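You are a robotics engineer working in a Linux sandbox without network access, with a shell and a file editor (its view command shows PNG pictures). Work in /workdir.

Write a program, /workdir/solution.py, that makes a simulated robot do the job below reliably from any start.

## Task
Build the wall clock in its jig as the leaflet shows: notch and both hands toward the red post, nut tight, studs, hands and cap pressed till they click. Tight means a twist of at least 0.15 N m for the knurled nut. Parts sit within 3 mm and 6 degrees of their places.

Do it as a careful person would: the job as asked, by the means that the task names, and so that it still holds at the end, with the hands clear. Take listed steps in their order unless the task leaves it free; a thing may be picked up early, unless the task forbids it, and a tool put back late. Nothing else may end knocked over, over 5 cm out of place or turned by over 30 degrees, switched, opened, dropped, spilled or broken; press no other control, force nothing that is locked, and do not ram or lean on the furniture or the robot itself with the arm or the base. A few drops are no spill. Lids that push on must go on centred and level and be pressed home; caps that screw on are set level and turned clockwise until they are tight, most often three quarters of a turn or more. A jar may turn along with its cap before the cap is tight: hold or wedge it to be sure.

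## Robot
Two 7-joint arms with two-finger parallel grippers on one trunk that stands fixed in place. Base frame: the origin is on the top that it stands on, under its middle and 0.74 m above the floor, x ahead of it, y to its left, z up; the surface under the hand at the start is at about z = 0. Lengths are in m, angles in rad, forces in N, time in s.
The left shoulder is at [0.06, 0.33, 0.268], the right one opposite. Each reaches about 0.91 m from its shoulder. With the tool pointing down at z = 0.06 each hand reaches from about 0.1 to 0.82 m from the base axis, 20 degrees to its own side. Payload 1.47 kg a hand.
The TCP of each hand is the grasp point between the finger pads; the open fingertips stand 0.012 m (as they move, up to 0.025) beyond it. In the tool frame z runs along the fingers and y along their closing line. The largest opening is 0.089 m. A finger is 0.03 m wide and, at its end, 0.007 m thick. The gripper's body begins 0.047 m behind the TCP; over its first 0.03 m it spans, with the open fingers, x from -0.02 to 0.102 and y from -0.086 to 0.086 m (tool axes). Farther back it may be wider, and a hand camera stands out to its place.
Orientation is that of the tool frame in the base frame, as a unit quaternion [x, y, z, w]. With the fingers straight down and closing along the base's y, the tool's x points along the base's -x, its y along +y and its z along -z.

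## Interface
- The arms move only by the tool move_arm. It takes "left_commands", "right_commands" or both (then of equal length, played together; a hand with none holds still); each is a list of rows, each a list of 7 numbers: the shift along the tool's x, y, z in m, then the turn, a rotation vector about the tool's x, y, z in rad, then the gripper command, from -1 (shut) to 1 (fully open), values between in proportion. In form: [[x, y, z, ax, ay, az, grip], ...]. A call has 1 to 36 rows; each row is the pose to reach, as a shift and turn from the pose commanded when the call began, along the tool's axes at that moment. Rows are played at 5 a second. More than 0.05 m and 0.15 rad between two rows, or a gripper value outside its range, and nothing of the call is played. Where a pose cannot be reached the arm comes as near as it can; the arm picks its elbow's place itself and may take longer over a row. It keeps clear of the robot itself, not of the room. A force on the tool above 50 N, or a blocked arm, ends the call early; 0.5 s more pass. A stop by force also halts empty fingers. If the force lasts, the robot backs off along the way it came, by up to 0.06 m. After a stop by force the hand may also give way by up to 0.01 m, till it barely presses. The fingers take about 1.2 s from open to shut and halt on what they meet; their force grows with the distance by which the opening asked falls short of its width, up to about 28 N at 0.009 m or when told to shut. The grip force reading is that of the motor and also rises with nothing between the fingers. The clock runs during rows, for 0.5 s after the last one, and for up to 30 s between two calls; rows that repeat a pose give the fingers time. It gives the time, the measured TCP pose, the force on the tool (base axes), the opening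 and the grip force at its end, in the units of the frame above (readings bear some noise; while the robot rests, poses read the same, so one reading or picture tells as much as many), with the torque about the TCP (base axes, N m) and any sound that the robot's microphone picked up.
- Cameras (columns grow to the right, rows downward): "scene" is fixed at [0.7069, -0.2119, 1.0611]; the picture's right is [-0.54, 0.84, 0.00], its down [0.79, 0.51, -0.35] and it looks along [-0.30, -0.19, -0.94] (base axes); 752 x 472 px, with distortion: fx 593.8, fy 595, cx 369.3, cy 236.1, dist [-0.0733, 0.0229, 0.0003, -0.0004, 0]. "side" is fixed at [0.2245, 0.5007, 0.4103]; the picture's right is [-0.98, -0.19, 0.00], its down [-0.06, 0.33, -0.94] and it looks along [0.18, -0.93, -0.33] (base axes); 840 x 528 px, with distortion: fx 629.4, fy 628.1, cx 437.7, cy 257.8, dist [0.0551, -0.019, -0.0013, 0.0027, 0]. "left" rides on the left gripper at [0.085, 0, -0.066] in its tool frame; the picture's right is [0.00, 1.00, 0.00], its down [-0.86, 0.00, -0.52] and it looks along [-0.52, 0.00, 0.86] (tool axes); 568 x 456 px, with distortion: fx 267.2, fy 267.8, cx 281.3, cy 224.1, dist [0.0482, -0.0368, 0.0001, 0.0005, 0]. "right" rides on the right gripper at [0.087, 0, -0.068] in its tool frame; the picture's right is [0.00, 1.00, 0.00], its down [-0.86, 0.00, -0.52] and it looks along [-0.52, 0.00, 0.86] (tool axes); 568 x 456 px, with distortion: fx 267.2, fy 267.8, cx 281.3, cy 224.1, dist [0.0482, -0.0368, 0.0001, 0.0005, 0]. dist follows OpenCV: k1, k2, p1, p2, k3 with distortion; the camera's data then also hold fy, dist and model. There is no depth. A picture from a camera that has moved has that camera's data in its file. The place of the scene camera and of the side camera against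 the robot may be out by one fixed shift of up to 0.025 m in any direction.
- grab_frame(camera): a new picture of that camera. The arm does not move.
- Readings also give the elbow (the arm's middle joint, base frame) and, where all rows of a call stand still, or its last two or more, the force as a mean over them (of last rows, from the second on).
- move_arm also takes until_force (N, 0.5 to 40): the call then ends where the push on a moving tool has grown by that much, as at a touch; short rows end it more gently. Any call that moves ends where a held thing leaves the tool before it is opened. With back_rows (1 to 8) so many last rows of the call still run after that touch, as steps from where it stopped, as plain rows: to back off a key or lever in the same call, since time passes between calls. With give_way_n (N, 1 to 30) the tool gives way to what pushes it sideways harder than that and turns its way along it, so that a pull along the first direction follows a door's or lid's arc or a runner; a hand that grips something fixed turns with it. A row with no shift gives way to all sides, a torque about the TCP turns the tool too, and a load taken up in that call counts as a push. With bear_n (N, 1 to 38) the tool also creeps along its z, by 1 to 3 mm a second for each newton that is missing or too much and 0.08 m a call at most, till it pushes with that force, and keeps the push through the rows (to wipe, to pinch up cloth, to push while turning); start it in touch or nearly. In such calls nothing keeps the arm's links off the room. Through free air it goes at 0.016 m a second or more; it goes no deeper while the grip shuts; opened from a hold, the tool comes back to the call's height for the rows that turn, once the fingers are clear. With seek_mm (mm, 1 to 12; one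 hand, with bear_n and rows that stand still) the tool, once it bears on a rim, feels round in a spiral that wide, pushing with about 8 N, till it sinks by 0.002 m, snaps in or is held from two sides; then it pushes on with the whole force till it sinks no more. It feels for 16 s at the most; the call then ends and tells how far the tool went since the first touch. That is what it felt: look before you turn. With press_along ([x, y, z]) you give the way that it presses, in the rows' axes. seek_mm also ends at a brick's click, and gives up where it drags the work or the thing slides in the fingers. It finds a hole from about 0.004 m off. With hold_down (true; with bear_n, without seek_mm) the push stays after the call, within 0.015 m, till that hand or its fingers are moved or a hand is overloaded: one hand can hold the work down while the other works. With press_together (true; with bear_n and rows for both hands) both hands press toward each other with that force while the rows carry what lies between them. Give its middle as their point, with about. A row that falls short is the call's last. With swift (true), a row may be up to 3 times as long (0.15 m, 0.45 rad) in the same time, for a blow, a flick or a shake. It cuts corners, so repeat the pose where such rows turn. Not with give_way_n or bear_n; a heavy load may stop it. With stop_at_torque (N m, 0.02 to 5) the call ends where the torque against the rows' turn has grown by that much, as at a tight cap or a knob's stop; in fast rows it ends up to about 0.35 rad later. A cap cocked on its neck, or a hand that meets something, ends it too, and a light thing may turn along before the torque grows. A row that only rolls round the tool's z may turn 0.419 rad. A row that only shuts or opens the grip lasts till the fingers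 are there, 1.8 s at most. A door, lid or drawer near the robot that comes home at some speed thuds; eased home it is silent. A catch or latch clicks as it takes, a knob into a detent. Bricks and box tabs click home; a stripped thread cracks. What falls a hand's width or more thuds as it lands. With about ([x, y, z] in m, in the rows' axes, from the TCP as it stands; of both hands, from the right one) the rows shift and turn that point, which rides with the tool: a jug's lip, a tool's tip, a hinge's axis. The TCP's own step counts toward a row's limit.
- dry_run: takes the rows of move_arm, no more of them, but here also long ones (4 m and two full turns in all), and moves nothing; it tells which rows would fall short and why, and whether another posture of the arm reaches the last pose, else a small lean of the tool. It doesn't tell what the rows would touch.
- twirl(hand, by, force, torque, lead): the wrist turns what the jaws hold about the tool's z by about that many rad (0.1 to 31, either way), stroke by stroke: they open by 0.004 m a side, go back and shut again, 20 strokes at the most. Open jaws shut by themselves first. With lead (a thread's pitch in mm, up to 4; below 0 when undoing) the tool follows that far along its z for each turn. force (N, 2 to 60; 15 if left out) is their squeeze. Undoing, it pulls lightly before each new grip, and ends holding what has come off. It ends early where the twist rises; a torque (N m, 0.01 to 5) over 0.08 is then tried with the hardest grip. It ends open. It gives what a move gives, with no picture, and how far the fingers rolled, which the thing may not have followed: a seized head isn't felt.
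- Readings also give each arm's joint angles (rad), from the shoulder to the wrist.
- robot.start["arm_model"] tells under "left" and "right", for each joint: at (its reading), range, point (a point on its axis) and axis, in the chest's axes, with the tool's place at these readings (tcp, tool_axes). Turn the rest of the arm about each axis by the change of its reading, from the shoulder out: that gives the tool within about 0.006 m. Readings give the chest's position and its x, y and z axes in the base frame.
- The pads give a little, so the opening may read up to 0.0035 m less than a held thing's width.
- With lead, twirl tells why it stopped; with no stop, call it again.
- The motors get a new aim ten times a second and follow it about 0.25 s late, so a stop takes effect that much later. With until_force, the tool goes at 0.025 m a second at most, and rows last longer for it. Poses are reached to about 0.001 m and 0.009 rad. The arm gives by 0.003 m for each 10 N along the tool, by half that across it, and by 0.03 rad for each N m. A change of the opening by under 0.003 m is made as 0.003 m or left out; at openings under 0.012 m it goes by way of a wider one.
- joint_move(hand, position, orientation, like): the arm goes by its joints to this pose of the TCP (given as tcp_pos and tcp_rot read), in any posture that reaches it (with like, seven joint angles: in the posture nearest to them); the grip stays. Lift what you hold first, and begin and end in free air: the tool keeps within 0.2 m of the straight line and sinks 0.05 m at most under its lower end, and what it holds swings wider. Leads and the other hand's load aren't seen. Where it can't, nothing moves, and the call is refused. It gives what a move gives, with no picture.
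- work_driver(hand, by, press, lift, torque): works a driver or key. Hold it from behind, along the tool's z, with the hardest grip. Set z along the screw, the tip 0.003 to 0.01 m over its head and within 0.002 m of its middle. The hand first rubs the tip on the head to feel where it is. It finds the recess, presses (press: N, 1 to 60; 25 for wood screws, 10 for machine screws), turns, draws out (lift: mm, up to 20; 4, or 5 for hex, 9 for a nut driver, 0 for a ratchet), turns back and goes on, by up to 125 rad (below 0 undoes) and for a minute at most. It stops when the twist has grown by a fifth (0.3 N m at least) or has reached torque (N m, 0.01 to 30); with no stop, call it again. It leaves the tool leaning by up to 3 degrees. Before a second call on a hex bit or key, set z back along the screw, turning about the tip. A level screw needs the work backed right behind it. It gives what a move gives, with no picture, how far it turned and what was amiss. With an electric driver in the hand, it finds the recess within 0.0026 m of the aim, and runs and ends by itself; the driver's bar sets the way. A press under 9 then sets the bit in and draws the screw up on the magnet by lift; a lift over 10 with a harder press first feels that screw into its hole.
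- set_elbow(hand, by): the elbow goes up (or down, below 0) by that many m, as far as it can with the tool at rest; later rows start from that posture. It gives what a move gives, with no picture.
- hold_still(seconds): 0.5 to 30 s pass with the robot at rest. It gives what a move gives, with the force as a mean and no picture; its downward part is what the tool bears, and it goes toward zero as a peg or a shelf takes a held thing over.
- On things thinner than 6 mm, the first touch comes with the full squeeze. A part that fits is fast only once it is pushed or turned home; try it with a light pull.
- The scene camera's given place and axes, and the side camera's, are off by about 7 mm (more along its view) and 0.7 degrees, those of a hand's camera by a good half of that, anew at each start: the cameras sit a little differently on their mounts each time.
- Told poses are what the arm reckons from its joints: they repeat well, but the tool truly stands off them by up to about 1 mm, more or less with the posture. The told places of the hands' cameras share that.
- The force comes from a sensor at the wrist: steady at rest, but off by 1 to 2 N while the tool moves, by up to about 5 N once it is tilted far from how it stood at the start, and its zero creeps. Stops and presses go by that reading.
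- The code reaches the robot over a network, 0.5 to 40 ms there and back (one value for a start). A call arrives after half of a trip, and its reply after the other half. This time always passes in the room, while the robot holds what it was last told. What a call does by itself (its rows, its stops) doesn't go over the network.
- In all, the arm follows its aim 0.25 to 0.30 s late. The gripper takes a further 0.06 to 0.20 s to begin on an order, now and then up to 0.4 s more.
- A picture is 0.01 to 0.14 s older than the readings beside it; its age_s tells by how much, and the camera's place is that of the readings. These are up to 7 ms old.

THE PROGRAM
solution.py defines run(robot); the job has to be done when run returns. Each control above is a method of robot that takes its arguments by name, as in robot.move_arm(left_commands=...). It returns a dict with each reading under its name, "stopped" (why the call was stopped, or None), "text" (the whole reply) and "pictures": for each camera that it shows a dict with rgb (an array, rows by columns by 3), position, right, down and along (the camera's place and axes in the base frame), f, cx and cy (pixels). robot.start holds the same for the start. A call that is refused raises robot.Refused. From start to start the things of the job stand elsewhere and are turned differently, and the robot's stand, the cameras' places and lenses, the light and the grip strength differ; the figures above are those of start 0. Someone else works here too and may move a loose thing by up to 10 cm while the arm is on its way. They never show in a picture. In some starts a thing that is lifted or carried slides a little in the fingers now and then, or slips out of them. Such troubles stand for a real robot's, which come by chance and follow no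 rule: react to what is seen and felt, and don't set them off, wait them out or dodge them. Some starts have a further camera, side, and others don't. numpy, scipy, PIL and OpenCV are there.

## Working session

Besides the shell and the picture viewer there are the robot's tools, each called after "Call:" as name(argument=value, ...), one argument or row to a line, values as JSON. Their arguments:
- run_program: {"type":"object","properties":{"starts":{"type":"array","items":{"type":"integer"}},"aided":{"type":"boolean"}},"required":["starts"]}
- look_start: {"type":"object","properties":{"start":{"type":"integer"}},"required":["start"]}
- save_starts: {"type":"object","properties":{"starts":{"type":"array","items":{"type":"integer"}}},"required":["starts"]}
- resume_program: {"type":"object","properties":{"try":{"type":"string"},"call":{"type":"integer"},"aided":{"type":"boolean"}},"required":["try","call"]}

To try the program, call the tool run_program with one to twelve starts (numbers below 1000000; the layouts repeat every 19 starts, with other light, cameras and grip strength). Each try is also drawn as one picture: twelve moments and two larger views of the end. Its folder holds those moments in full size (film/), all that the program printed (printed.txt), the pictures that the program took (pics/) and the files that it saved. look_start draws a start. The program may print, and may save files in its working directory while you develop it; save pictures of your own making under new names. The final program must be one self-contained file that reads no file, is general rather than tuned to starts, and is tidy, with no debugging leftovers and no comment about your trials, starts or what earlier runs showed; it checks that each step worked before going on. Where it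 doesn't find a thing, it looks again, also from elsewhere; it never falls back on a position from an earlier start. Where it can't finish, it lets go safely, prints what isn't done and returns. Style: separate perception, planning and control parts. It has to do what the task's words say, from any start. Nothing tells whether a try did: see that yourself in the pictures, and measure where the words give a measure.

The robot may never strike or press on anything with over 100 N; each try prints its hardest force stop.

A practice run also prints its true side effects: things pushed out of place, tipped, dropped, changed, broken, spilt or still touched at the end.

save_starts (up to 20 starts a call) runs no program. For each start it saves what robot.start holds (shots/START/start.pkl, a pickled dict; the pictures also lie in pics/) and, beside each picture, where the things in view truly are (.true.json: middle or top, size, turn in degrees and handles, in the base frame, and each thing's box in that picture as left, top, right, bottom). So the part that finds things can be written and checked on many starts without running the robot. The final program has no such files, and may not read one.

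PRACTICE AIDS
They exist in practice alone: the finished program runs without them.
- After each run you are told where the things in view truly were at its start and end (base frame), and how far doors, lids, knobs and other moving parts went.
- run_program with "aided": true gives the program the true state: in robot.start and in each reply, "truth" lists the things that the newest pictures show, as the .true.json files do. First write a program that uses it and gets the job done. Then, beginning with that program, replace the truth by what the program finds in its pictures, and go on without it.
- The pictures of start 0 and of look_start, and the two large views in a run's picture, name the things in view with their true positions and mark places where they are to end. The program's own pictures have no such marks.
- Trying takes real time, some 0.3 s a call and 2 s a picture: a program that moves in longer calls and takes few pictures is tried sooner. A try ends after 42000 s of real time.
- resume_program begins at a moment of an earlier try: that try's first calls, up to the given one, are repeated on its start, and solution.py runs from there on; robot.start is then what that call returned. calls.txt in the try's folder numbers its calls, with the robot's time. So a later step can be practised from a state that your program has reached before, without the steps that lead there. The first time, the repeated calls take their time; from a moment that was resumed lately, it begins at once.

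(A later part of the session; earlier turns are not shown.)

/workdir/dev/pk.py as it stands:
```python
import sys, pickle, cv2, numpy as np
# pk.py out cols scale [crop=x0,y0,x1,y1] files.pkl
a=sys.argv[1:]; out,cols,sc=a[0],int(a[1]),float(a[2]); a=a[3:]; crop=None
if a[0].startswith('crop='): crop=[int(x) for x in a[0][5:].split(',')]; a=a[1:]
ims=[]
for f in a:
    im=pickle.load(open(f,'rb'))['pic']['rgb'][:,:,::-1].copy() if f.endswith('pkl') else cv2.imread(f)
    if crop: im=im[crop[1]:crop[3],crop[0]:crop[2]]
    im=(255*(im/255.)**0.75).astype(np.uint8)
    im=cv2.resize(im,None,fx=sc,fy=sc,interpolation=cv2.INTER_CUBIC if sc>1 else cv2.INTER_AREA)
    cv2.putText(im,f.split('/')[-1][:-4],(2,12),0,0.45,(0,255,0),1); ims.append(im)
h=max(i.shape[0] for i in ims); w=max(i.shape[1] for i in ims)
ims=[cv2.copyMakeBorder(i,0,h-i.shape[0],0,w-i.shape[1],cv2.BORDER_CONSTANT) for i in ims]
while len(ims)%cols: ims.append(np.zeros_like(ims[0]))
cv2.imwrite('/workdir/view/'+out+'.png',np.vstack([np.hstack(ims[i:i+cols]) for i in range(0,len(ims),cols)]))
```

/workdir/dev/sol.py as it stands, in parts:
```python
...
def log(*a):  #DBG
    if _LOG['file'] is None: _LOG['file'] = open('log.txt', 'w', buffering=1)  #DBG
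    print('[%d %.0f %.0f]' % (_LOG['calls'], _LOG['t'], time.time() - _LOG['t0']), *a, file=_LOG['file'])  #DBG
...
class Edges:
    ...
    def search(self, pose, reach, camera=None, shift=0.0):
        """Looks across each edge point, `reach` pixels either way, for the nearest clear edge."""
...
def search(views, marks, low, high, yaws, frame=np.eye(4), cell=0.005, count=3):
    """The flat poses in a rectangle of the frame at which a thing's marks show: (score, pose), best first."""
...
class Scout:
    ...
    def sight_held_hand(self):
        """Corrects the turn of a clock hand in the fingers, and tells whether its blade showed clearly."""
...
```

```bash
cd /workdir && cat > dev/t81.py <<'EOF'
import re, glob, pickle, numpy as np, sys
for r in sorted(glob.glob('runs/05[56]*')+glob.glob('runs/04[035]*')):
    try: L=open(r+'/log.txt').read().split('\n')
    except: continue
    for name,step in (('hour','STEP 13'),('minute','STEP 14')):
        i=[k for k,l in enumerate(L) if step in l]
        if not i: continue
        i=i[0]; j=[k for k,l in enumerate(L) if k>i and 'STEP' in l]; j=j[0] if j else len(L)
        seg=L[i:j]
        part=[l for l in seg if ' part ' in l and 'lean' in l]
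        held=[l for l in seg if '  held ' in l]
        inh=[re.search(r'\[([^\]]*)\]',l.split('hand',1)[1]).group(1).split()[2] for l in seg if 'in hand' in l]
        seat=[re.findall(r'\[([^\]]*)\]',l)[2].split()[2] for l in seg if 'seated' in l]
        ws=[]; snap=None; fs=[]
        for k,l in enumerate(seg):
            if '  press [' in l:
                w=re.search(r' w ([\d.]+)',seg[k-1]); w=w.group(1) if w else '?'
                if not ws or ws[-1]!=w: ws.append(w)
                f=re.findall(r'\[([^\]]*)\]',l); fs.append((float(f[1].split()[2]),float(f[2].split()[2])))
        pk=sorted(glob.glob(r+'/*sight_held_hand.pkl'))
        calls=[int(l[1:].split()[0]) for l in seg if 'in hand' in l]
        m=re.search(r'lean ([\d.]+) cost ([-\d.e]+)',part[-1]) if part else None
        print(r[5:],name,'lean %.0f cost %.2f'%(float(m.group(1)),float(m.group(2))) if m else '', held[-1].split('held')[1] if held else '', 'in',[round(float(x),1) for x in inh],'w',ws,'Fmax',max([f[0] for f in fs]) if fs else None,'seat',[round(float(x),1) for x in seat])
EOF
python3 dev/t81.py
```

```text
040_start26 hour lean 0 cost 0.00  [-0.14  0.18 25.25] 13.9 in [0.1] w ['13.9'] Fmax 19.2 seat [-0.3]
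040_start26 minute lean 0 cost 0.00  [ 0.07  0.32 24.38] 13.9 in [1.2] w ['13.9'] Fmax 15.3 seat [0.2]
040_start29 hour lean 0 cost 0.00  [ 0.16 -0.02 25.5 ] 14.0 in [0.5] w ['14.0'] Fmax 19.4 seat [0.3]
040_start29 minute lean 0 cost 0.00  [ 0.59  0.1  25.29] 14.0 in [6.4, -0.2] w ['14.0'] Fmax 21.2 seat [0.5]
040_start32 hour lean 0 cost 0.00  [-0.01  0.19 24.76] 13.9 in [-0.4] w ['13.9'] Fmax 15.2 seat [-0.0]
040_start32 minute lean 0 cost 0.00  [ 0.19 -0.07 25.29] 13.9 in [-0.5] w ['13.9'] Fmax 17.2 seat [-0.3]
040_start33 hour lean 0 cost 0.00  [ 0.04  0.38 24.95] 14.1 in [0.3] w ['14.1'] Fmax 13.1 seat [0.5]
040_start33 minute lean 0 cost 0.00  [ 0.39 -0.51 25.21] 14.1 in [-1.3] w ['14.1'] Fmax 24.2 seat [-0.7]
040_start37 hour lean 0 cost 0.00  [-0.05 -0.22 25.85] 14.0 in [-0.3] w ['14.0', '7.9', '8.3'] Fmax 24.9 seat [-2.0, -1.2, -2.4]
040_start37 minute lean 11 cost 0.98  [ 8.8   0.31 26.02] 14.0 in [5.5, 0.1] w ['14.0'] Fmax 22.5 seat [0.8]
040_start45 hour lean 0 cost 0.00  [-0.23 -0.05 25.39] 14.1 in [0.3] w ['14.1'] Fmax 12.6 seat [0.8]
040_start45 minute lean 0 cost 0.00  [ 0.29 -0.09 25.37] 14.1 in [0.8] w ['14.1'] Fmax 13.0 seat [0.6]
043_start39 hour lean 0 cost 0.00  [-0.14 -0.29 24.71] 14.1 in [-0.8] w ['14.1'] Fmax 13.3 seat [-0.7]
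043_start39 minute   [-0.1   0.27 24.86] 14.1 in [-0.3] w ['14.1'] Fmax 21.8 seat [-0.2]
043_start40 hour   [-0.06 -0.3  25.5 ] 14.0 in [0.1] w ['14.0'] Fmax 22.2 seat [0.2]
043_start40 minute lean 0 cost 0.00  [ 0.44 -0.44 24.26] 14.0 in [0.4] w ['14.0'] Fmax 15.1 seat [0.4]
043_start41 hour lean 0 cost 0.00  [-0.16  0.4  25.2 ] 14.0 in [-1.0] w ['14.0'] Fmax 21.2 seat [0.0]
043_start41 minute lean 0 cost 0.00  [ 0.17 -0.04 25.36] 14.0 in [-0.8] w ['14.0'] Fmax 13.6 seat [-0.8]
043_start43 hour lean 0 cost 0.00  [ 0.26  0.47 24.4 ] 14.1 in [0.2] w ['14.1'] Fmax 15.0 seat [-0.0]
043_start43 minute lean 0 cost 0.00  [-0.51  0.47 24.73] 14.1 in [0.4] w ['14.1'] Fmax 14.6 seat [0.5]
043_start44 hour lean 0 cost 0.00  [-0.32 -0.26 24.91] 13.9 in [-0.2] w ['13.9'] Fmax 13.1 seat [-0.5]
043_start44 minute lean 0 cost 0.00  [ 0.04  0.14 23.85] 13.9 in [-1.4] w ['13.9'] Fmax 21.3 seat [-0.6]
043_start53 hour lean 11 cost 0.98  [ 9.6  -0.31 26.45] 14.0 in [0.5] w ['14.0'] Fmax 24.2 seat [0.6]
043_start53 minute lean 34 cost 1.70  [-14.35  -0.    26.71] 14.0 in [0.5] w ['14.0'] Fmax 20.7 seat [0.5]
043_start54 hour lean 0 cost 0.00  [-0.34 -0.15 26.1 ] 14.0 in [-0.0] w ['14.0'] Fmax 15.0 seat [0.1]
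043_start54 minute lean 0 cost 0.00  [ 0.5   0.82 25.29] 14.0 in [-0.9] w ['14.0'] Fmax 34.2 seat [-1.6]
043_start55 hour lean 11 cost 0.98  [ 9.09 -0.48 25.97] 14.1 in [0.2] w ['14.1'] Fmax 17.3 seat [0.5]
043_start55 minute lean 34 cost 1.70  [-13.89   0.46  26.29] 14.1 in [-0.3] w ['14.1', '8.0', '8.4'] Fmax 24.8 seat [-1.8, 0.2, 0.7]
045_start102 hour   in [] w [] Fmax None seat []
045_start102 minute lean 0 cost 0.00  [-0.   -0.45 24.67] 14.1 in [0.4] w ['14.1'] Fmax 14.1 seat [0.3]
045_start106 hour   [ 0.17  0.38 24.16] 14.0 in [-0.6] w ['14.0'] Fmax 13.4 seat [-0.8]
045_start106 minute   [ 0.2  -0.41 25.04] 14.0 in [0.9] w ['14.0'] Fmax 24.2 seat [0.5]
045_start108 hour   [ 0.57 -0.37 25.17] 14.0 in [0.6] w ['14.0'] Fmax 19.5 seat [0.7]
045_start108 minute   [ 0.16 -0.32 24.99] 14.0 in [0.4] w ['14.0'] Fmax 22.5 seat [0.1]
055_start211 hour   [-0.05  0.22 25.15] 14.0 in [0.1, -0.1] w ['14.0'] Fmax 14.2 seat [0.4]
055_start211 minute lean 0 cost 0.00  [-0.34 -0.17 24.34] 14.0 in [0.9, -0.0] w ['14.0'] Fmax 23.7 seat [0.2]
055_start212 hour   [-0.13  0.33 25.07] 14.0 in [0.1, -0.1] w ['14.0'] Fmax 21.9 seat [-0.0]
055_start212 minute   [-0.46  0.42 24.41] 14.0 in [-0.2, 0.0] w ['14.0'] Fmax 20.0 seat [-0.2]
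055_start214 hour lean 0 cost 0.00  [-0.37  0.2  25.61] 14.0 in [0.4, -0.2] w ['14.0'] Fmax 22.3 seat [-0.5]
055_start214 minute lean 0 cost 0.00  [-0.3   0.42 24.99] 14.0 in [0.2, 0.6] w ['14.0'] Fmax 10.5 seat [0.1]
055_start215 hour lean 0 cost 0.00  [ 0.08  0.24 24.39] 14.1 in [0.3, -0.1] w ['14.1'] Fmax 14.4 seat [-0.4]
055_start215 minute lean 0 cost 0.00  [-0.4  -0.27 24.23] 14.1 in [-0.1, 0.7] w ['14.1'] Fmax 17.0 seat [-0.4]
055_start216 hour lean 0 cost 0.00  [ 0.26  0.04 24.57] 13.9 in [0.1, -0.3] w ['13.9', '7.9'] Fmax 24.0 seat [5.6, 2.5, 2.2, -0.3, 1.8]
055_start216 minute lean 0 cost 0.00  [ 0.1   0.08 24.46] 13.9 in [0.3, 1.1] w ['13.9'] Fmax 19.4 seat [0.3]
055_start217 hour lean 0 cost 0.00  [ 0.19  0.15 24.9 ] 14.1 in [-0.5, -0.1] w ['14.1'] Fmax 21.7 seat [0.3]
055_start217 minute lean 0 cost 0.33  [-10.53   0.81  25.25] 14.1 in [9.7, 2.5, -0.4] w ['7.7'] Fmax 14.1 seat [-3.5, 1.2, 2.7]
055_start218 hour   [ 0.11  0.13 24.13] 14.0 in [-0.4, -0.1] w ['14.0'] Fmax 19.9 seat [0.5]
055_start218 minute   [ 0.55 -0.14 25.23] 14.0 in [0.2, 0.2] w ['14.0'] Fmax 13.3 seat [0.4]
055_start220 hour   [ 0.16 -0.22 24.78] 14.0 in [0.5, -0.1] w ['14.0'] Fmax 21.7 seat [-0.1]
055_start220 minute   [-0.34  0.36 24.73] 14.0 in [-0.4, 0.1] w ['14.0'] Fmax 20.4 seat [-0.0]
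055_start222 hour   [-0.22  0.1  24.47] 14.1 in [0.7, -0.2] w ['14.1'] Fmax 11.7 seat [0.3]
055_start222 minute   [-0.44  0.14 24.59] 14.1 in [-0.0, 0.2] w ['14.1'] Fmax 17.0 seat [-0.0]
055_start224 hour lean 11 cost 0.98  [ 9.51 -0.17 26.78] 14.0 in [-0.1, -0.4] w ['14.0', '8.0'] Fmax 24.1 seat [-33.8, -2.4, -1.6, -3.1, -2.4]
055_start224 minute lean 11 cost 0.98  [ 9.28  0.28 26.87] 14.0 in [0.3, 0.7] w ['14.0'] Fmax 12.7 seat [-0.5]
055_start225 hour lean 0 cost 0.00  [ 0.22  0.1  24.7 ] 13.9 in [0.1, -0.2] w ['13.9'] Fmax 22.0 seat [-0.5]
055_start225 minute lean 0 cost 0.00  [ 0.   -0.38 25.1 ] 13.9 in [-0.9, 0.4] w ['13.9'] Fmax 13.0 seat [0.2]
055_start226 hour lean 11 cost 0.98  [ 9.36 -0.01 25.67] 13.9 in [4.7, -0.2] w ['13.9'] Fmax 23.2 seat [0.8]
055_start226 minute lean 34 cost 1.70  [-14.07  -0.2   26.17] 13.9 in [4.1, 0.4] w ['13.9'] Fmax 21.6 seat [0.5]
056_start228 hour lean 0 cost 0.00  [ 0.13 -0.31 24.81] 14.0 in [-0.4, -0.1] w ['14.0', '7.5'] Fmax 28.7 seat [-0.3, -4.6]
056_start228 minute lean 0 cost 0.00  [ 0.12 -0.04 24.95] 14.0 in [0.5, 0.0] w ['14.0'] Fmax 13.5 seat [-0.0]
056_start229 hour lean 0 cost 0.00  [-0.03 -0.41 25.13] 14.0 in [0.0, 0.1] w ['14.0'] Fmax 20.8 seat [0.1]
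056_start229 minute lean 0 cost 0.00  [ 0.38  0.17 24.85] 14.0 in [0.8, 0.1] w ['14.0'] Fmax 24.1 seat [-0.1]
056_start230 hour   [ 0.37 -0.08 24.99] 14.1 in [0.4, 0.1] w ['14.1'] Fmax 22.4 seat [0.2]
056_start230 minute   [ 0.01 -0.24 24.72] 14.1 in [0.7, 0.1] w ['14.1', '7.5', '8.1', '7.5'] Fmax 36.2 seat [1.2, 2.3]
056_start232 hour lean 0 cost 0.00  [-0.35 -0.14 24.88] 14.1 in [-0.0, 0.0] w ['14.1'] Fmax 18.6 seat [0.5]
056_start232 minute lean 0 cost 0.00  [-0.08  0.23 25.02] 14.1 in [0.1, -0.1] w ['14.1', '8.0', '8.3'] Fmax 28.7 seat [-1.2, 0.8]
056_start235 hour lean 0 cost 0.00  [ 0.09 -0.08 24.5 ] 14.1 in [0.8, 0.1] w ['14.1'] Fmax 13.4 seat [0.2]
056_start235 minute lean 0 cost 0.00  [-0.29  0.04 24.49] 14.1 in [-0.2, 0.1] w ['14.1'] Fmax 27.4 seat [-0.2]
056_start238 hour lean 0 cost 0.00  [ 0.14 -0.08 24.51] 14.1 in [-30.0, 30.2, -0.1] w ['14.1', '7.5', '8.1'] Fmax 28.3 seat [1.9, -1.7, 0.6, -2.2]
056_start238 minute lean 0 cost 0.00  [ 0.23 -0.33 24.3 ] 14.1 in [-0.2, -0.1] w ['14.1'] Fmax 20.9 seat [0.1]
056_start240 hour lean 0 cost 0.00  [-0.45  0.25 25.09] 14.0 in [29.4, -29.3, -0.1] w ['14.0'] Fmax 18.0 seat [-0.6]
056_start240 minute   [ 0.05 -0.63 24.83] 14.0 in [0.2, 0.0] w ['14.0', '7.5'] Fmax 36.7 seat [0.2, 1.2]
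056_start241 hour lean 0 cost 0.00  [ 0.12  0.27 24.25] 14.0 in [-0.7, 0.1] w ['14.0', '8.1', '8.4'] Fmax 27.2 seat [-2.2, 0.2, 0.4]
056_start241 minute lean 0 cost 0.00  [-0.04  0.07 24.79] 14.0 in [-0.4, -0.0] w ['14.0', '8.1', '8.4'] Fmax 33.8 seat [-4.4, 1.2, 2.7]
056_start242 hour   [ 0.41  0.47 25.01] 14.0 in [-0.6, 0.1] w ['14.0'] Fmax 15.3 seat [-0.0]
056_start242 minute   [-0.01 -0.05 24.35] 14.0 in [-0.0, -0.0] w ['14.0'] Fmax 22.2 seat [-0.4]
056_start243 hour lean 11 cost 0.98  [ 9.42 -0.81 25.87] 14.1 in [0.6, -0.2] w ['14.1'] Fmax 12.1 seat [-0.3]
056_start243 minute lean 34 cost 1.70  [-13.22   0.11  25.19] 14.1 in [0.2, -0.1] w ['14.1', '7.9', '8.4'] Fmax 26.3 seat [-0.1, 0.9]
056_start245 hour lean 11 cost 0.98  [ 9.11  0.22 26.05] 14.0 in [-6.2, 0.1] w ['14.0', '13.6'] Fmax 24.0 seat [-6.5]
056_start245 minute lean 34 cost 1.70  [-13.63  -0.32  26.27] 14.0 in [0.4, 0.2] w ['14.0'] Fmax 20.3 seat [-0.2]
056_start246 hour lean 0 cost 0.16  [ 0.54 -0.1  25.65] 14.1 in [-1.3, 0.2] w ['14.1', '8.0', '8.4'] Fmax 25.1 seat [-14.0, 2.2, 0.6, -1.8]
056_start246 minute lean 11 cost 0.98  [ 8.65 -0.4  25.04] 14.1 in [0.5, -0.1] w ['14.1'] Fmax 21.1 seat [-0.2]
```

```bash
cd /workdir && grep -n "def fit_outline" -B42 -A36 src/20_perception.py; sed -n 50,72p src/10_models.py; grep -n "def part_outline" -A26 src/*.py | cut -d- -f3-
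```

```text
189-        merit = np.sqrt(middle) * ((middle >= left) & (middle > right)) * np.exp(-0.5 * (offsets[1:-1] / reach) ** 2)
190-        rows, best = np.arange(len(pixels)), np.argmax(merit, 1)
191-        left, middle, right = left[rows, best], middle[rows, best], right[rows, best]
192-        fine = np.clip((right - left) / np.maximum(2 * middle - left - right, 1e-6) / 2, -0.5, 0.5)
193-        self.found = pixels + (offsets[1:-1][best] + 0.5 * fine)[:, None] * self.normals
194-        self.weights = np.clip((middle - 3) / 14, 0, 1) * (merit[rows, best] > 0)
195-
196-    def errors(self, pose, camera=None):
197-        return ((self.view.project(place(pose, self.points), camera) - self.found) * self.normals).sum(1)
198-
199-    def support(self, pose, camera=None, within=0.8):
200-        """The share of the edge points that the picture bears out."""
201-        if not len(self.points):
202-            return 0.0
203-        return float(np.mean((np.abs(self.errors(pose, camera)) < within) & (self.weights > 0.2)))
204-
205-
206-def refine(edge_sets, model, spreads, reaches=(4, 2.5, 1.5), shifts=None):
207-    """Finds the parameters for which `model` (parameters, index of the view -> pose, camera pose) fits the edges.
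208-
209-    `spreads` tells how far each parameter is likely to be from 0."""
210-    spreads = np.array(spreads, float)
211-    values = np.zeros(len(spreads))
212-    for stage, reach in enumerate(reaches):
213-        for index, edges in enumerate(edge_sets):
214-            pose, camera = model(values * spreads, index)
215-            edges.search(pose, reach, camera, shifts[index] if shifts and not stage else 0.0)
216-        weights = np.concatenate([edges.weights for edges in edge_sets])
217-
218-        def errors(trial):
219-            return np.concatenate([edges.errors(*model(trial * spreads, index)) for index, edges in enumerate(edge_sets)])
220-
221-        for iteration in range(5):
222-            error = errors(values)
223-            if iteration in (0, 2):
224-                slope = np.stack([errors(values + 1e-3 * step) - error for step in np.eye(len(values))], 1) / 1e-3
225-            tolerance = 0.3 * reach if stage or iteration or not shifts else 1e3
226-            trust = 2.0 * weights / (1 + (error / tolerance) ** 2)
227-            values -= np.linalg.solve(slope.T @ (slope * trust[:, None]) + np.eye(len(values)), slope.T @ (trust * error) + values)
228-    return values * spreads
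229-
230-
231:def fit_outline(views, outline, guess, solids=(), spreads=(0.004, 0.004, 0.001, 0.001, 0.001, 0.05), reach=0,
232-                image_of=None, reaches=(4, 2.5, 1.5), margin=0.002):
233-    """The pose near the guess at which an outline fits the views, and the share of its edges that was found."""
234-    edge_sets = [Edges(view, outline, guess, solids, image_of and image_of(view), margin) for view in views]
235-    edge_sets = [edges for edges in edge_sets if len(edges.points) >= 8]
236-    if not edge_sets:
237-        return guess, 0.0
238-    shifts = [edges.best_shift(guess, reach)[0] for edges in edge_sets] if reach else None
239-    change = refine(edge_sets, lambda p, index: (guess @ make_pose(p[:3], p[3:]), None), spreads, reaches, shifts)
240-    pose = guess @ make_pose(change[:3], change[3:])
241-    _LOG['edges'] = (edge_sets, pose)  #DBG
242-    return pose, float(np.average([edges.support(pose) for edges in edge_sets], weights=[len(e.points) for e in edge_sets]))
243-
244-
245-def jig_outline():
246-    outline = Outline(0.004).rectangle(PLATE_LOW, PLATE_HIGH, PLATE_HIGH[2])
247-    for half in (HOUSING_HALF, POCKET_HALF):
248-        outline.rectangle((-half, -half), (half, half), HOUSING_TOP)
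249-    for post in POSTS:
250-        outline.circle(post, POST_RADIUS, POST_TOP).column(post, POST_RADIUS, 0.02, POST_TOP - 0.002)
251-    return outline.column(RED_POST, RED_POST_RADIUS, 0.015, RED_POST_TOP - 0.002)
252-
253-
254-def board_outline():
255-    outline = Outline(0.004).rectangle(np.negative(BOARD_HALF), BOARD_HALF, BOARD_TOP)
256-    for hole in BOARD_HOLES:
257-        outline.circle(hole, 0.0028, BOARD_TOP)
258-    for (x, y), half in RIDGES:
259-        for side, end in itertools.product((-1, 1), repeat=2):
260-            outline.line((x + end * 0.011, y + side * half, RIDGE_TOP), (x + end * 0.018, y + side * half, RIDGE_TOP))
261-    return outline
262-
263-
264-def disc_outline():
265-    return Outline(0.004).circle((0, 0), FACE_RADIUS, 0)
266-
267-
        return place(pose, self.corners)[:, 2].min()

    def margin(self, x, y):
        """About how far points in its plane lie outside its outline."""
        margin = np.hypot(x, y) - self.radius
        if not self.blade:
            return margin
        xs, ys = zip(*self.blade)
        return np.minimum(margin, np.max([np.abs(y) - np.interp(x, xs, ys), xs[0] - x, x - xs[-1]], 0))


HANGER = Part("hanger", 0.01, 0.0043, 0.002, 0.061, (-0.005, -0.062, -np.pi / 2), -0.002,
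              ((-0.01, 0.004), (-0.004, 0.01), (0.046, 0.01), (0.052, 0.004)), (0.021, 0.032, 0.044, 0.008))
RUBBER = Part("rubber washer", 0.0105, 0.0044, 0.003, 0.063, (-0.005, 0.1, 0.0), -0.002)
BRASS = Part("brass washer", 0.01, 0.0043, 0.002, 0.072, (-0.005, 0.048, 0.0), -0.003)
NUT = Part("nut", 0.0125, 0.004, 0.009, 0.074)
HOUR = Part("hour hand", 0.007, 0.0026, 0.007, 0.086, (0.052, 0.09, -np.pi / 2), 0.001,
            ((-0.015, 0.0043), (0.004, 0.003), (0.036, 0.0055), (0.051, 0.0)))
MINUTE = Part("minute hand", 0.007, 0.00175, 0.007, 0.093, (0.052, -0.02, -np.pi / 2), 0.001,
              ((-0.015, 0.0043), (0.004, 0.003), (0.05, 0.004), (0.071, 0.0)))
CAP = Part("cap", 0.0065, 0.0015, 0.011, 0.1)
FACE = Part("clock face", FACE_RADIUS, 0.0046, FACE_THICKNESS, 0.066)
BOARD_PARTS = (HANGER, RUBBER, BRASS, HOUR, MINUTE)
src/20_perception.py:281:def part_outline(part, overturned=False):
    outline, top = Outline(0.0012), 0.0 if overturned else part.height
    if part is not CAP:
        outline.circle((0, 0), part.hole, top)
    if part is not HANGER:
        outline.circle((0, 0), part.radius, top)
    for (start, end), side in itertools.product(zip(part.blade, part.blade[1:]), (-1, 1)):
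        start, end = (np.array([x, side * y, min(top, 0.0018)]) for x, y in (start, end))
        if part is HANGER:
            if start[1] == end[1]:
                outline.line(start, end)
        elif start[0] > 0:
            outline.line(start + max(0.009 - start[0], 0) * unit(end - start), end)
    if part is HANGER:
        outline.circle((0.042, 0), 0.0033, part.height)
        for x in (part.blade[0][0], part.blade[-1][0]):
            outline.line((x, -0.004, part.height), (x, 0.004, part.height))
    return outline


def locate_shaft(views, guess, stack, solids):
    """The shaft's foot, from the steps that stand out above the parts stacked on it, and the share of edges found."""
    outline, steps, low = Outline(0.0008), [], stack
    for radius, top in SHAFT_STEPS:
        if top > low + 0.002:
            outline.column((0, 0), radius, max(low, top - 0.012) + 0.0007, top - 0.0007).circle((0, 0), radius, top)
            steps.append(Column(guess[:2, 3], radius, low, top))
```

```bash
cd /workdir && grep "in hand hour" runs/056_start238/log.txt runs/056_start240/log.txt | cut -c1-250; python3 dev/pk.py h1 3 1.6 crop=160,120,410,400 runs/056_start238/0731_sight_held_hand.pkl runs/056_start238/0743_sight_held_hand.pkl runs/056_start240/0649_sight_held_hand.pkl runs/056_start245/0761_sight_held_hand.pkl runs/056_start245/0768_sight_held_hand.pkl runs/056_start228/0656_sight_held_hand.pkl
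```

```text
runs/056_start238/log.txt:[731 1183 1707] in hand hour hand [ -0.0591  -0.0195 -29.9857] [0.87 0.78 0.78 0.8  0.71 0.68 0.57 0.56 0.49 0.81 0.83 0.83 0.5  0.49 0.54 0.57 0.61 0.81 0.78 0.78 0.75]
runs/056_start238/log.txt:[743 1205 1741] in hand hour hand [-0.2546  0.589  30.1649] [0.57 0.56 0.53 0.53 0.61 0.6  0.67 0.68 0.73 0.72 0.72 0.73 0.66 0.68 0.64 0.59 0.54 0.58 0.51 0.82 0.82]
runs/056_start238/log.txt:[746 1209 1753] in hand hour hand [-0.0983  0.4047 -0.0693] [0.72 0.73 0.71 0.71 0.65 0.6  0.63 0.62 0.52 0.87 0.87 0.88 0.75 0.56 0.59 0.64 0.64 0.69 0.69 0.71 0.77]
runs/056_start240/log.txt:[649 1091 1614] in hand hour hand [ 0.154  -0.4901 29.4174] [0.81 0.82 0.8  0.74 0.66 0.67 0.55 0.54 0.46 0.87 0.88 0.84 0.49 0.53 0.57 0.62 0.74 0.73 0.8  0.8  0.89]
runs/056_start240/log.txt:[656 1102 1630] in hand hour hand [  0.115    0.6594 -29.2781] [0.79 0.79 0.81 0.56 0.52 0.54 0.61 0.61 0.59 0.61 0.71 0.69 0.61 0.64 0.58 0.53 0.56 0.47 0.51 0.44 0.47]
runs/056_start240/log.txt:[659 1107 1642] in hand hour hand [ 0.1145  0.2227 -0.1203] [0.62 0.64 0.66 0.67 0.54 0.56 0.52 0.48 0.44 0.81 0.79 0.81 0.52 0.55 0.55 0.48 0.55 0.61 0.64 0.62 0.7 ]
```

View /workdir/view/h1.png

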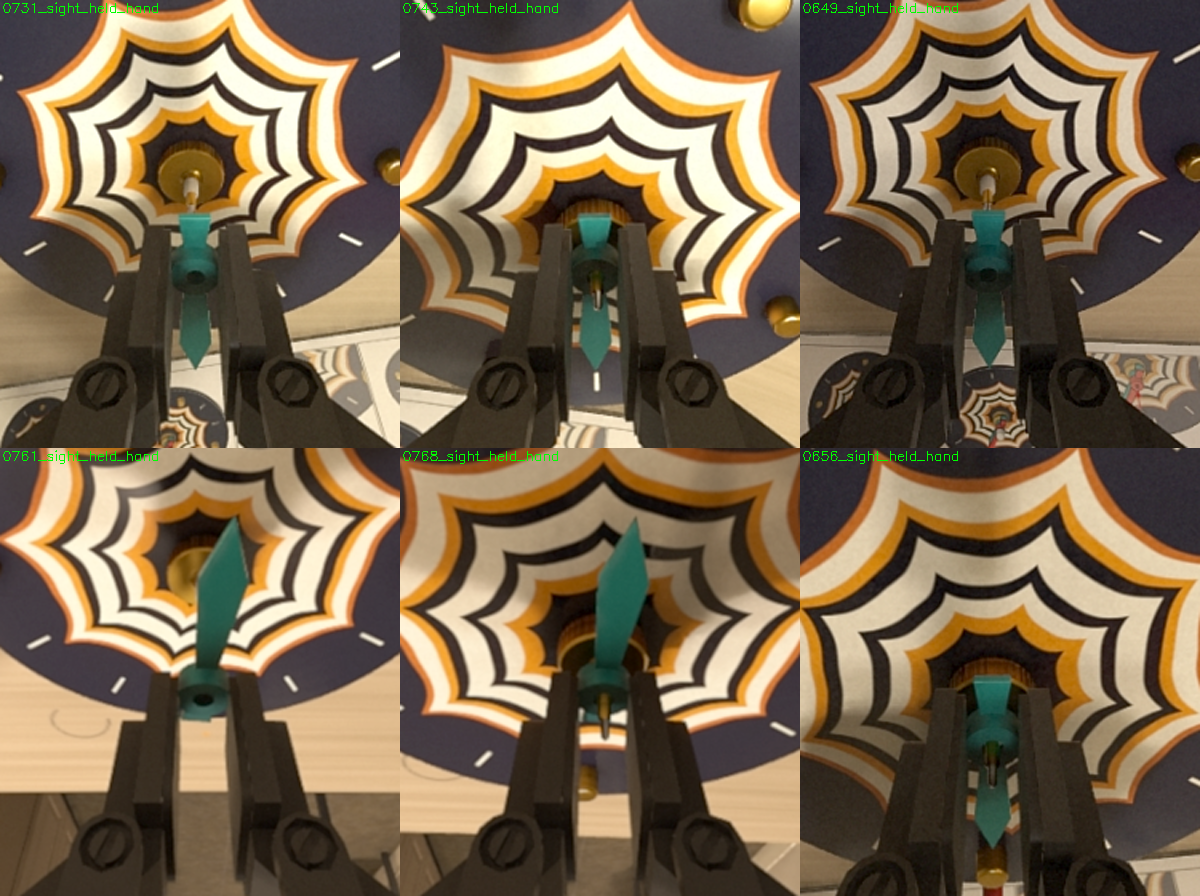

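```bash
cd /workdir && grep -n "^def \|^class " src/20_perception.py src/22_silhouettes.py src/24_search.py; sed -n 150,188p src/20_perception.py; grep -n "def measure_seated" -A22 src/47_scout.py; grep -n "def locate_seated" -A30 src/*.py | cut -d- -f3-
```

```text
src/20_perception.py:5:class View:
src/20_perception.py:87:def sample(image, pixels):
src/20_perception.py:100:class Outline:
src/20_perception.py:149:class Edges:
src/20_perception.py:206:def refine(edge_sets, model, spreads, reaches=(4, 2.5, 1.5), shifts=None):
src/20_perception.py:231:def fit_outline(views, outline, guess, solids=(), spreads=(0.004, 0.004, 0.001, 0.001, 0.001, 0.05), reach=0,
src/20_perception.py:245:def jig_outline():
src/20_perception.py:254:def board_outline():
src/20_perception.py:264:def disc_outline():
src/20_perception.py:268:def face_outline():
src/20_perception.py:281:def part_outline(part, overturned=False):
src/20_perception.py:301:def locate_shaft(views, guess, stack, solids):
src/20_perception.py:312:def best_turn(views, outline, pose, turns, reach, solids=lambda pose: ()):
src/20_perception.py:321:def calibrate(views, jig, reaches=(27, 9, 0)):
src/22_silhouettes.py:8:def yellowness(image):
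src/22_silhouettes.py:13:class Patch:
src/22_silhouettes.py:62:def fit_body(patches, body, guess, spreads=(0.004, 0.004, 0.004, 0.4, 0.4), steps=(2.5, 1.5, 1.0, 1.0, 1.0)):
src/22_silhouettes.py:84:def axis_pose(body, middle, axis):
src/22_silhouettes.py:91:def rest_poses(body, centre, level, propped=False):
src/22_silhouettes.py:106:def fit_cap(views, guess, solids):
src/22_silhouettes.py:124:def hole_sign(views, pose):
src/22_silhouettes.py:137:def locate_cap(views, centre, level, solids):
src/22_silhouettes.py:153:def locate_body(views, body, centre, level, solids, before=None):
src/22_silhouettes.py:190:def relocate_item(views, item, solids):
src/24_search.py:5:def colour_cues(view):
src/24_search.py:26:def ring(radius, z, count=16):
src/24_search.py:30:def lattice(xs, ys, z):
src/24_search.py:34:def on_slot(part, xs):
src/24_search.py:56:def search(views, marks, low, high, yaws, frame=np.eye(4), cell=0.005, count=3):
src/24_search.py:84:def best_fit(views, outline, guesses, spreads, solids=()):
src/24_search.py:91:def find_leaflet(views, jig, solids):
src/24_search.py:107:def find_board(views, jig, low, high, solids, parts, before=None):
src/24_search.py:119:def find_face(views, jig, low, high, solids):
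src/24_search.py:125:def turn_to_notch(views, face, solids):
src/24_search.py:142:def fit_face(views, guess, solids, spreads=(0.003, 0.003, 0.001, 0.003, 0.003, 0.03), reach=0):
src/24_search.py:146:def brass_cue(colours, seen, cell):
src/24_search.py:154:def cap_cue(colours, seen, cell):
src/24_search.py:163:def part_cue(part, colours, seen, cell):
src/24_search.py:175:def cue_map(views, grid, cue, solids):
src/24_search.py:189:def peaks(strength, least):
src/24_search.py:195:def match_part(views, grid, solids, part):
src/24_search.py:212:def locate_part(views, guess, solids, part):
src/24_search.py:224:def locate_standing(views, guess, part):
src/24_search.py:250:def locate_seated(views, seat, solids, part):
src/24_search.py:263:def shows_rubber(view, pose):
src/24_search.py:271:def find_items(views, grid, solids, wanted, known):
    """The visible edge points of an outline in one view, and where the picture shows them."""

    def __init__(self, view, outline, pose, solids, image=None, margin=0.002):
        points, directions = outline.seen_from(place(inverse(pose), view.eye))
        seen = view.sees(place(pose, points), solids, margin)
        self.view, self.points, self.directions = view, points[seen], directions[seen]
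        self.image = view.image if image is None else image
        self.found = self.normals = self.weights = None
        self.ids = outline.ids[seen]  #DBG

    def contrast(self, pixels, normals):
        """The step in colour across edges with these normals."""
        along = normals[..., ::-1] * (1, -1)
        step = sum(sample(self.image, pixels + 0.75 * normals + slide * along)
                   - sample(self.image, pixels - 0.75 * normals + slide * along) for slide in (-1.0, 0.0, 1.0)) / 3
        inside = np.all((pixels > 2) & (pixels < self.view.size - 3), -1)
        return (np.maximum(step, 0) if self.image.ndim == 2 else np.linalg.norm(step, axis=-1)) * inside

    def projected(self, pose, camera=None):
        pixels = self.view.project(place(pose, self.points), camera)
        along = self.view.project(place(pose, self.points + 1e-4 * self.directions), camera) - pixels + 1e-9
        return pixels, unit(along[:, ::-1] * (1, -1))

    def best_shift(self, pose, reach):
        """The shift in the picture, of at most `reach` pixels, at which the edges match best, and that match."""
        pixels, normals = self.projected(pose)
        steps = np.arange(-reach, reach + 0.1, 1.0 if reach < 12 else 1.5)
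        shifts = np.stack(np.meshgrid(steps, steps), -1).reshape(-1, 1, 2)
        every = slice(None, None, len(pixels) // 200 + 1)
        match = np.minimum(self.contrast(pixels[every] + shifts, normals[every]), 14).mean(1)
        return shifts[np.argmax(match), 0], match.max()

    def search(self, pose, reach, camera=None, shift=0.0):
        """Looks across each edge point, `reach` pixels either way, for the nearest clear edge."""
        pixels, self.normals = self.projected(pose, camera)
        pixels = pixels + shift
        offsets = np.arange(-reach - 0.5, reach + 0.6, 0.5)
        strength = self.contrast(pixels[:, None] + offsets[:, None] * self.normals[:, None], self.normals[:, None])
        left, middle, right = strength[:, :-2], strength[:, 1:-1], strength[:, 2:]
222:    def measure_seated(self, part):
223-        """How a part on the shaft lies relative to its seat, and the share of its edges that was found."""
224-        views, seat = self.sight_shaft(part.seat + part.height + 0.001), self.bench.seat(part)
225-        pose, support = locate_seated(views, seat, jig_solids(self.bench.shaft)[3:4], part)
226-        log('seated', part.name, mm(place(inverse(seat), pose[:3, 3])), np.degrees(turn_of(inverse(seat) @ pose)), support)  #DBG
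227-        _tell(self.rig, part, seat)  #DBG
228-        return inverse(seat) @ pose, support
229-
230-    def align_scene_camera(self):
231-        """Corrects the fixed camera's place by the jig, if it now sees the jig better than before."""
232-        view, jig = View(self.rig.arm.picture("scene")), self.bench.jig
233-        _snap(self.rig, 'scene')  #DBG
234-        solids = jig_solids(jig) + self.rig.arm_solids()
235-        seen, support = fit_outline([view], jig_outline(), jig, solids, (0.02, 0.02, 0.015, 1e-6, 1e-6, 0.015), 24)
236-        quality = support * np.mean(view.sees(place(jig, ring(0.06, POST_TOP)), self.rig.arm_solids()))
237-        log('scene', mm((seen - jig)[:3, 3]), np.degrees(yaw_of(inverse(jig) @ seen)), support, quality)  #DBG
238-        if quality > self.scene_quality:
239-            self.scene_mount, self.scene_quality = inverse(view.told) @ jig @ inverse(seen) @ view.told, quality
240-
241-    def sight_held_face(self):
242-        """Corrects the face's pose in the fingers if the fixed camera shows that it has slid."""
243-        rig = self.rig
244-        if self.scene_mount is None:
src/24_search.py:250:def locate_seated(views, seat, solids, part):
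    """The pose of a part on the shaft, where it may be turned or hang cocked, and the share of its edges found."""
    spreads = (0.001, 0.001, 0.002, 0.1 if part is HANGER else 1e-6, *((0.05, 0.08) if part.blade else (1e-6, 1e-6)))
    fits = [fit_outline(views, part_outline(part), seat, solids, spreads, 4)]
    if fits[0][1] < (0.8 if part is HANGER else 0.55):
        turns = np.arange(45) * np.pi / 22.5 if part.blade else [0.0]
        guesses = [seat @ flat_pose(0, 0, turn, lift) @ make_pose(turn=45 * lift * bool(part.blade) * Y)
                   for turn in turns for lift in (0.0, 0.004, 0.008, 0.012)]
        others = [fit_outline(views, part_outline(part), guess, solids, spreads, 4) for guess in guesses]
        fits += [fit for fit in others if fit[1] > 0.55]
    return max(fits, key=lambda fit: fit[1])


def shows_rubber(view, pose):
    """Whether the rubber washer lies at this pose: its edges show there, and it is far darker than the rest."""
    pose, support = fit_outline([view], part_outline(RUBBER), pose, (), (0.002, 0.001, 0.002, 0.03, 0.1, 1e-6), 4, margin=0.0)
    shade = np.median(sample(view.image, view.project(place(pose, ring(0.0075, RUBBER.height)))))
    log('rubber', support, shade / np.median(view.image))  #DBG
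    return support > 0.3 and shade < 0.45 * np.median(view.image)


def find_items(views, grid, solids, wanted, known):
    """Those of the wanted bodies that the views show on the surface of the grid, apart from the known items.

    Clear finds are taken as they come, doubtful ones afterwards and the best of them first."""
    wanted, found, candidates = list(wanted), [], []

    def enter(item, mismatch, limit):
        others = solids + [other.ball for other in known + found]
        if mismatch < limit and item.body in wanted and distance_to(others, item.centre) > 0:
            log('found', item.body.name, mm(item.centre), item.axis, mismatch)  #DBG
```

```bash
cd /workdir && sed -n 5,25p src/24_search.py; sed -n 163,174p src/24_search.py; sed -n 224,249p src/24_search.py; sed -n 5,86p src/20_perception.py; cat src/60_debug.py; cat dev/e32.py
```

```text
def colour_cues(view):
    """Maps from 0 to 1 that tell how a pixel differs from the wood of the bench, whatever the light's colour."""
    tone = np.log(cv2.GaussianBlur(view.image, (0, 0), 0.6) + 4)
    area = view.open_area(0.004) * (view.image.min(-1) < 250)
    rows, columns = np.mgrid[4:len(tone):6, 4:tone.shape[1]:6].reshape(2, -1)
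    ground = view.on_level(np.c_[columns, rows], 0.0)
    colours = tone[rows, columns][(area[rows, columns] > 0) & (np.linalg.norm(ground - (0.35, 0, 0), axis=1) < 0.8)]
    colours = colours if len(colours) > 50 else tone[rows, columns]
    colours = colours[colours[:, 1] >= np.percentile(colours[:, 1], 35)]
    warmth = colours[:, 0] - colours[:, 2]
    steps = np.arange(0, 1.5, 0.01)
    votes = np.exp(-0.5 * ((warmth - steps[:, None]) / 0.035) ** 2).sum(1)
    commonest = steps[np.argmax(votes * np.exp(3 * np.minimum(steps - np.median(warmth), 0.15)))]
    nearest = np.argsort(np.abs(warmth - commonest))[:len(warmth) // 5 + 1]
    red, green, blue = np.moveaxis(tone - np.median(colours[nearest], 0), -1, 0)
    cues = {"grey": (blue - red - 0.05) / 0.22, "wood": np.minimum(1 - (blue - red - 0.05) / 0.22, 2 + green / 0.7),
            "dark": -(green + 0.2) / 0.8, "pale": np.minimum((blue - red - 0.03) / 0.1, 1.5 + green / 0.6),
            "red": (red - green - 0.15) / 0.4, "teal": (green - red - 0.2) / 0.4}
    return {name: (np.clip(cue, 0, 1) * area).astype(np.float32) for name, cue in {**cues, "seen": 1}.items()}


def part_cue(part, colours, seen, cell):
    """How much a spot stands out from the surface round it in the way that a flat part does."""
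    filled = np.where(seen[..., None], colours, np.median(colours[seen], 0) if seen.any() else 0)
    ground = cv2.medianBlur(filled.astype(np.uint8), round(0.05 / cell) | 1)
    red, green, blue = np.moveaxis(np.log((colours + 10) / (ground + 10.0)), -1, 0)
    odd = np.max([np.hypot(red - green, blue - green) / 0.25 - 0.3, green / 0.3 - 0.6, -green / 0.5 - 1.6], 0)
    redness = np.log((colours[..., 0] + 10) / (colours[..., 1] + 10))
    own = {HANGER: (0.45 - np.abs(redness)) / 0.15, RUBBER: -green / 0.5 - 0.5,
           BRASS: (yellowness(colours) - 0.3) / 0.15, HOUR: -redness / 0.4 - 0.3, MINUTE: redness / 0.35 - 1.7}[part]
    return np.clip(np.minimum(odd, own), 0, 1)


def locate_standing(views, guess, part):
    """The pose of a flat part that stands on its rim, and how well its shape then covers the patches of its colour."""
    middle, masks = place(guess, part.middle), []
    for view in views:
        nearby = cv2.circle(np.zeros(view.image.shape[:2]), view.project(middle).astype(int).tolist(), 90, 1, -1)
        masks.append(nearby * part_cue(part, view.image, np.ones(nearby.shape, bool), 0.001))

    def overlap(pose):
        shapes = np.zeros(np.shape(masks), np.uint8)
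        for (view, shape), corners in itertools.product(zip(views, shapes), np.split(part.corners, [24])[:1 + bool(part.blade)]):
            cv2.fillConvexPoly(shape, cv2.convexHull(np.round(view.project(place(pose, corners))).astype(np.int32)), 1)
        return np.mean([2 * mask[shape > 0].sum() / (mask.sum() + shape.sum() + 1) for mask, shape in zip(masks, shapes)])

    def pose_for(trial, side):
        upright = make_pose((-part.middle[0], 0, part.radius), 0.05 * Y) @ make_pose(turn=side * np.pi / 2 * X)
        return guess @ flat_pose(part.middle[0], 0) @ flat_pose(*trial) @ upright

    simplex = np.r_[np.zeros((1, 3)), np.diag((0.004, 0.003, 0.1))]
    poses = [pose_for(optimize.fmin(lambda trial: -overlap(pose_for(trial, side)), np.zeros(3), maxfun=120, disp=False,
                                    initial_simplex=simplex + turn * Z), side)
             for side in (1, -1) for turn in ((0, np.pi) if part.blade else np.arange(3) * np.pi / 3)]
    log('standing', np.round([overlap(pose) for pose in poses], 2))  #DBG
    pose = max(poses, key=overlap)
    return pose, overlap(pose)


class View:
    """A picture and its camera. `mount` corrects the camera's told place; `tool` is the hand it rides on."""

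    def __init__(self, picture, mount=np.eye(4), tool=None, opening=FULL_OPENING):
        self.image = np.asarray(picture["rgb"], np.float32)
        self.size = np.array(self.image.shape[1::-1])
        axes = np.array([picture["right"], picture["down"], picture["along"]], float).T
        self.told = make_pose(picture["position"], Rotation.from_matrix(axes).as_matrix())
        self.pose = self.told @ mount
        self.focal = np.array([picture["f"], picture.get("fy", picture["f"])], float)
        self.centre = np.array([picture["cx"], picture["cy"]], float)
        self.distortion = np.array(picture.get("dist", np.zeros(5)), float)
        self.tool, self.opening = tool, opening

    @property
    def eye(self):
        return self.pose[:3, 3]

    def moved_to(self, tool):
        """The same hand camera with the tool elsewhere, to tell beforehand what it would see."""
        view = copy.copy(self)
        view.tool, view.pose = tool, tool @ inverse(self.tool) @ self.pose
        return view

    def remounted(self, mount):
        view = copy.copy(self)
        view.pose = self.told @ mount
        return view

    def project(self, points, pose=None):
        """Pixels of points in the base frame; those behind or far beside the camera land outside the picture."""
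        pose = self.pose if pose is None else pose
        local = (np.asarray(points, float) - pose[:3, 3]) @ pose[:3, :3]
        depth = np.maximum(local[..., 2], np.hypot(local[..., 0], local[..., 1]) / 1.7 + 1e-9)
        x, y = local[..., 0] / depth, local[..., 1] / depth
        k1, k2, p1, p2, k3 = self.distortion
        square = x * x + y * y
        capped = np.minimum(square, 1.9)
        radial = 1 + capped * (k1 + capped * (k2 + capped * k3))
        return np.stack([x * radial + 2 * p1 * x * y + p2 * (square + 2 * x * x),
                         y * radial + 2 * p2 * x * y + p1 * (square + 2 * y * y)], -1) * self.focal + self.centre

    def rays(self, pixels):
        pixels = np.asarray(pixels, float)
        flat = cv2.undistortPoints(((pixels - self.centre) / self.focal).reshape(-1, 1, 2), np.eye(3), self.distortion)
        return unit(np.c_[flat.reshape(-1, 2), np.ones(len(flat))] @ self.pose[:3, :3].T).reshape(*pixels.shape[:-1], 3)

    def on_level(self, pixels, height):
        rays = self.rays(pixels)
        return self.eye + rays * ((height - self.eye[2]) / np.minimum(rays[..., 2], -1e-6))[..., None]

    def scale(self, point):
        """Pixels per metre at a point."""
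        return self.focal[0] / max((point - self.eye) @ self.pose[:3, 2], 0.02)

    @cached_property
    def cues(self):
        return colour_cues(self)

    def on_grid(self, cue, points, cell):
        """A colour cue at the points of a grid, averaged over cells of this size."""
        blur = 0.3 * cell * self.focal[0] / max(self.eye[2] * 1.2, 0.1)
        return sample(cv2.GaussianBlur(self.cues[cue], (0, 0), blur), self.project(points))

    def open_area(self, margin=0.002):
        """1 where the gripper does not stand in the picture, else 0."""
        area = np.ones(self.image.shape[:2], np.float32)
        if self.tool is not None:
            balls = gripper_balls(self.opening)
            balls = balls[(balls[:, 2] > -0.08) & (balls[:, 0] < 0.03)]
            centres = place(self.tool, balls[:, :3])
            for centre, pixel, radius in zip(centres, self.project(centres), balls[:, 3]):
                cv2.circle(area, tuple(np.round(pixel).astype(int).tolist()),
                           int(1.1 * (radius + margin) * self.scale(centre)), 0, -1)
        return area

    def sees(self, points, solids, margin=0.002, growth=-0.0003):
        """Which points lie in the picture, with neither the gripper nor a solid in front."""
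        points = np.asarray(points, float)
        return (sample(self.open_area(margin), self.project(points)) > 0.99) & ~hidden(solids, self.eye, points, growth)


def _caller():  #DBG
    return next(f.name for f in traceback.extract_stack()[::-1] if f.name not in ('_caller', 'view', 'look_at', 'look_twice'))  #DBG
def _snap(rig, name):  #DBG
    a = rig.arm; r = a.grabbed; cam = next(iter(r['pictures'])); _LOG['truth'] = r.get('truth')  #DBG
    ld = rig.load  #DBG
    pickle.dump({'pic': dict(r['pictures'][cam]), 'tool': a.pose if cam == a.side else None, 'tool_': a.pose, 'w': a.opening, 'truth': r.get('truth'), 'q': a.posture, 'mount': rig.mount if cam == a.side else np.eye(4), 'jig': rig.bench.jig, 'shaft': rig.bench.shaft, 'load': ld and (ld.thing.name, ld.held)}, open('%04d_%s.pkl' % (_LOG['calls'], name), 'wb'))  #DBG
_NAMES = {'hanger': ('steel hanger', (.021, 0, .001)), 'rubber washer': ('rubber washer', (0, 0, .0015)), 'brass washer': ('brass washer', (0, 0, .001)), 'nut': ('knurled nut', (0, 0, .0045)), 'hour hand': ('short hour hand', (.018, 0, .0035)), 'minute hand': ('long minute hand', (.028, 0, .0035)), 'cap': ('white cap', (0, 0, .0055)), 'stud': ('hour stud', (0, 0, .002)), 'face': ('poured clock face', (0, 0, -.003)), 'clock face': ('poured clock face', (0, 0, .003))}  #DBG
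def _tell(rig, thing, pose):  #DBG
    name, off = _NAMES[getattr(thing, 'name', thing)]; c = place(pose, off)  #DBG
    ts = [t for t in _LOG.get('truth') or [] if t['name'] == name]  #DBG
    if not ts: return log('    TRUTH', name, 'not shown') if _LOG.get('truth') is not None else None  #DBG
    t = min(ts, key=lambda t: np.linalg.norm(t['centre'] - c)); d = np.array(t['centre']) - c  #DBG
    log('    TRUTH', name, 'minus expected: tool', mm(d @ rig.arm.pose[:3, :3]).round(1), 'jig', mm(d @ rig.bench.jig[:3, :3]).round(1), 'yaw', round(np.degrees(wrap(np.radians(t['yaw'] + 90) - yaw_of(pose)))), 'tilt', t['tilt'], round(np.degrees(np.arccos(np.clip(pose[2, 2], -1, 1)))), t['foot_top_z'])  #DBG
def _watch_over(job):  #DBG
    def hook(a):  #DBG
        if a is not job.arm: return  #DBG
        c, r = a.kinematics.balls(a.posture, np.zeros((0, 4))); b = job.bench; s = b.room() + b.things()  #DBG
        g = np.array([x.distance(c[0]) - r for x in s]); i, j = np.unravel_index(g.argmin(), g.shape)  #DBG
        if g.min() < 0.004: log('LINK CLOSE', mm(g.min()), 'solid', i, 'ball', j, a.posture)  #DBG
    def peek(name):  #DBG
        job.arm.picture('scene' if job.rig.load and job.rig.load.thing is FACE else None); _snap(job.rig, name)  #DBG
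        if job.rig.load: _tell(job.rig, job.rig.load.thing, job.rig.load_pose)  #DBG
    _LOG['hook'] = hook; _LOG['peek'] = peek  #DBG
def _save(job, number, name):  #DBG
    log('STEP', number, name)  #DBG
    names = {id(v): k for k, v in globals().items() if isinstance(v, (Part, Body)) or (isinstance(v, type) and v.__module__ == Job.__module__)}  #DBG
    names[id(job.robot)] = 'robot'  #DBG
    class P(pickle.Pickler):  #DBG
        def persistent_id(s, o): return names.get(id(o))  #DBG
    if job.arm is None: return  #DBG
    reply = job.arm.reply; job.arm.grabbed = None; job.arm.reply = {k: v for k, v in reply.items() if k != 'pictures'}  #DBG
    with open('state_%02d.pk' % number, 'wb') as f: P(f).dump((job, number, _LOG['calls']))  #DBG
def _restore(robot, path):  #DBG
    class U(pickle.Unpickler):  #DBG
        def persistent_load(s, k): return robot if k == 'robot' else globals()[k]  #DBG
    job, _LOG['from'], _LOG['calls'] = U(open(path, 'rb')).load(); _watch_over(job); job.arm.kinematics.__dict__.pop('link_balls', None); job.arm.planner = Planner(job.arm.kinematics); job.bench.__dict__.setdefault('surprises', [])  #DBG
    job.__dict__.setdefault('due', None); job.__dict__.setdefault('faults', []); job.rig.__dict__.setdefault('misses', []); job.rig.__dict__.setdefault('berth', .006)  #DBG
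    return job  #DBG
def run(robot):  #DBG
    _watch(6000)  #DBG
    try:  #DBG
        job = _restore(robot, RESUME) if 'RESUME' in globals() else Job(robot)  #DBG
        for shortfall in job.build(): print('Not done:', shortfall); log('NOT DONE', shortfall)  #DBG
        log('END'); job.arm.picture('scene'); _snap(job.rig, 'end')  #DBG
    except BaseException: log(traceback.format_exc()); print('EXC')  #DBG
RESUME='/workdir/runs/045_start106/state_03.pk'
def run(robot):
    _watch(5000)
    try:
        job=_restore(robot,RESUME); rig,arm,b=job.rig,job.arm,job.bench
        rnd=np.random.default_rng(SEED)
        def get(part):
            if not job.take_part(part):
                job.put_away(); raise Trouble('had to be turned')
            rig.reach(job.shaft_chains(part, rig.load.held), "the shaft", margin=0.002); rig.check_load()
            if part.blade: job.scout.sight_held_hand()
        for part,count in PLAN:
            slot=b.waiting[part]; reason=job.persist(lambda: get(part))
            for k in range(count):
                if reason: break
                spots=b.free_spots(place(b.jig,(0,-.4,0)),arm.kinematics.shoulder)[:30]; spot=spots[rnd.integers(len(spots))]
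                tools=[hand_down(spot+.13*Z,yaw,lean) for yaw in ALL_ROUND for lean in (-1.5,-1.2,1.0)]
                rig.reach([[t] for t in tools],'drop',bias=np.array([3*(t@rig.load.held)[2,2] for t in tools]))
                rig.dropped=(part,rig.load_pose[:3,3]); rig.release(); log('TRIAL',part.name,k)
                with suppress(Trouble): job.recover()
                reason=job.persist(lambda: get(part)); log('RESULT',reason)
            if not reason: b.waiting[part]=rig.set_down([slot@inverse(rig.load.held)])
    except BaseException: log(traceback.format_exc()); print('EXC')
SEED=1; PLAN=[(MINUTE,4),(HOUR,4)]
Job.ATTEMPTS=5
```

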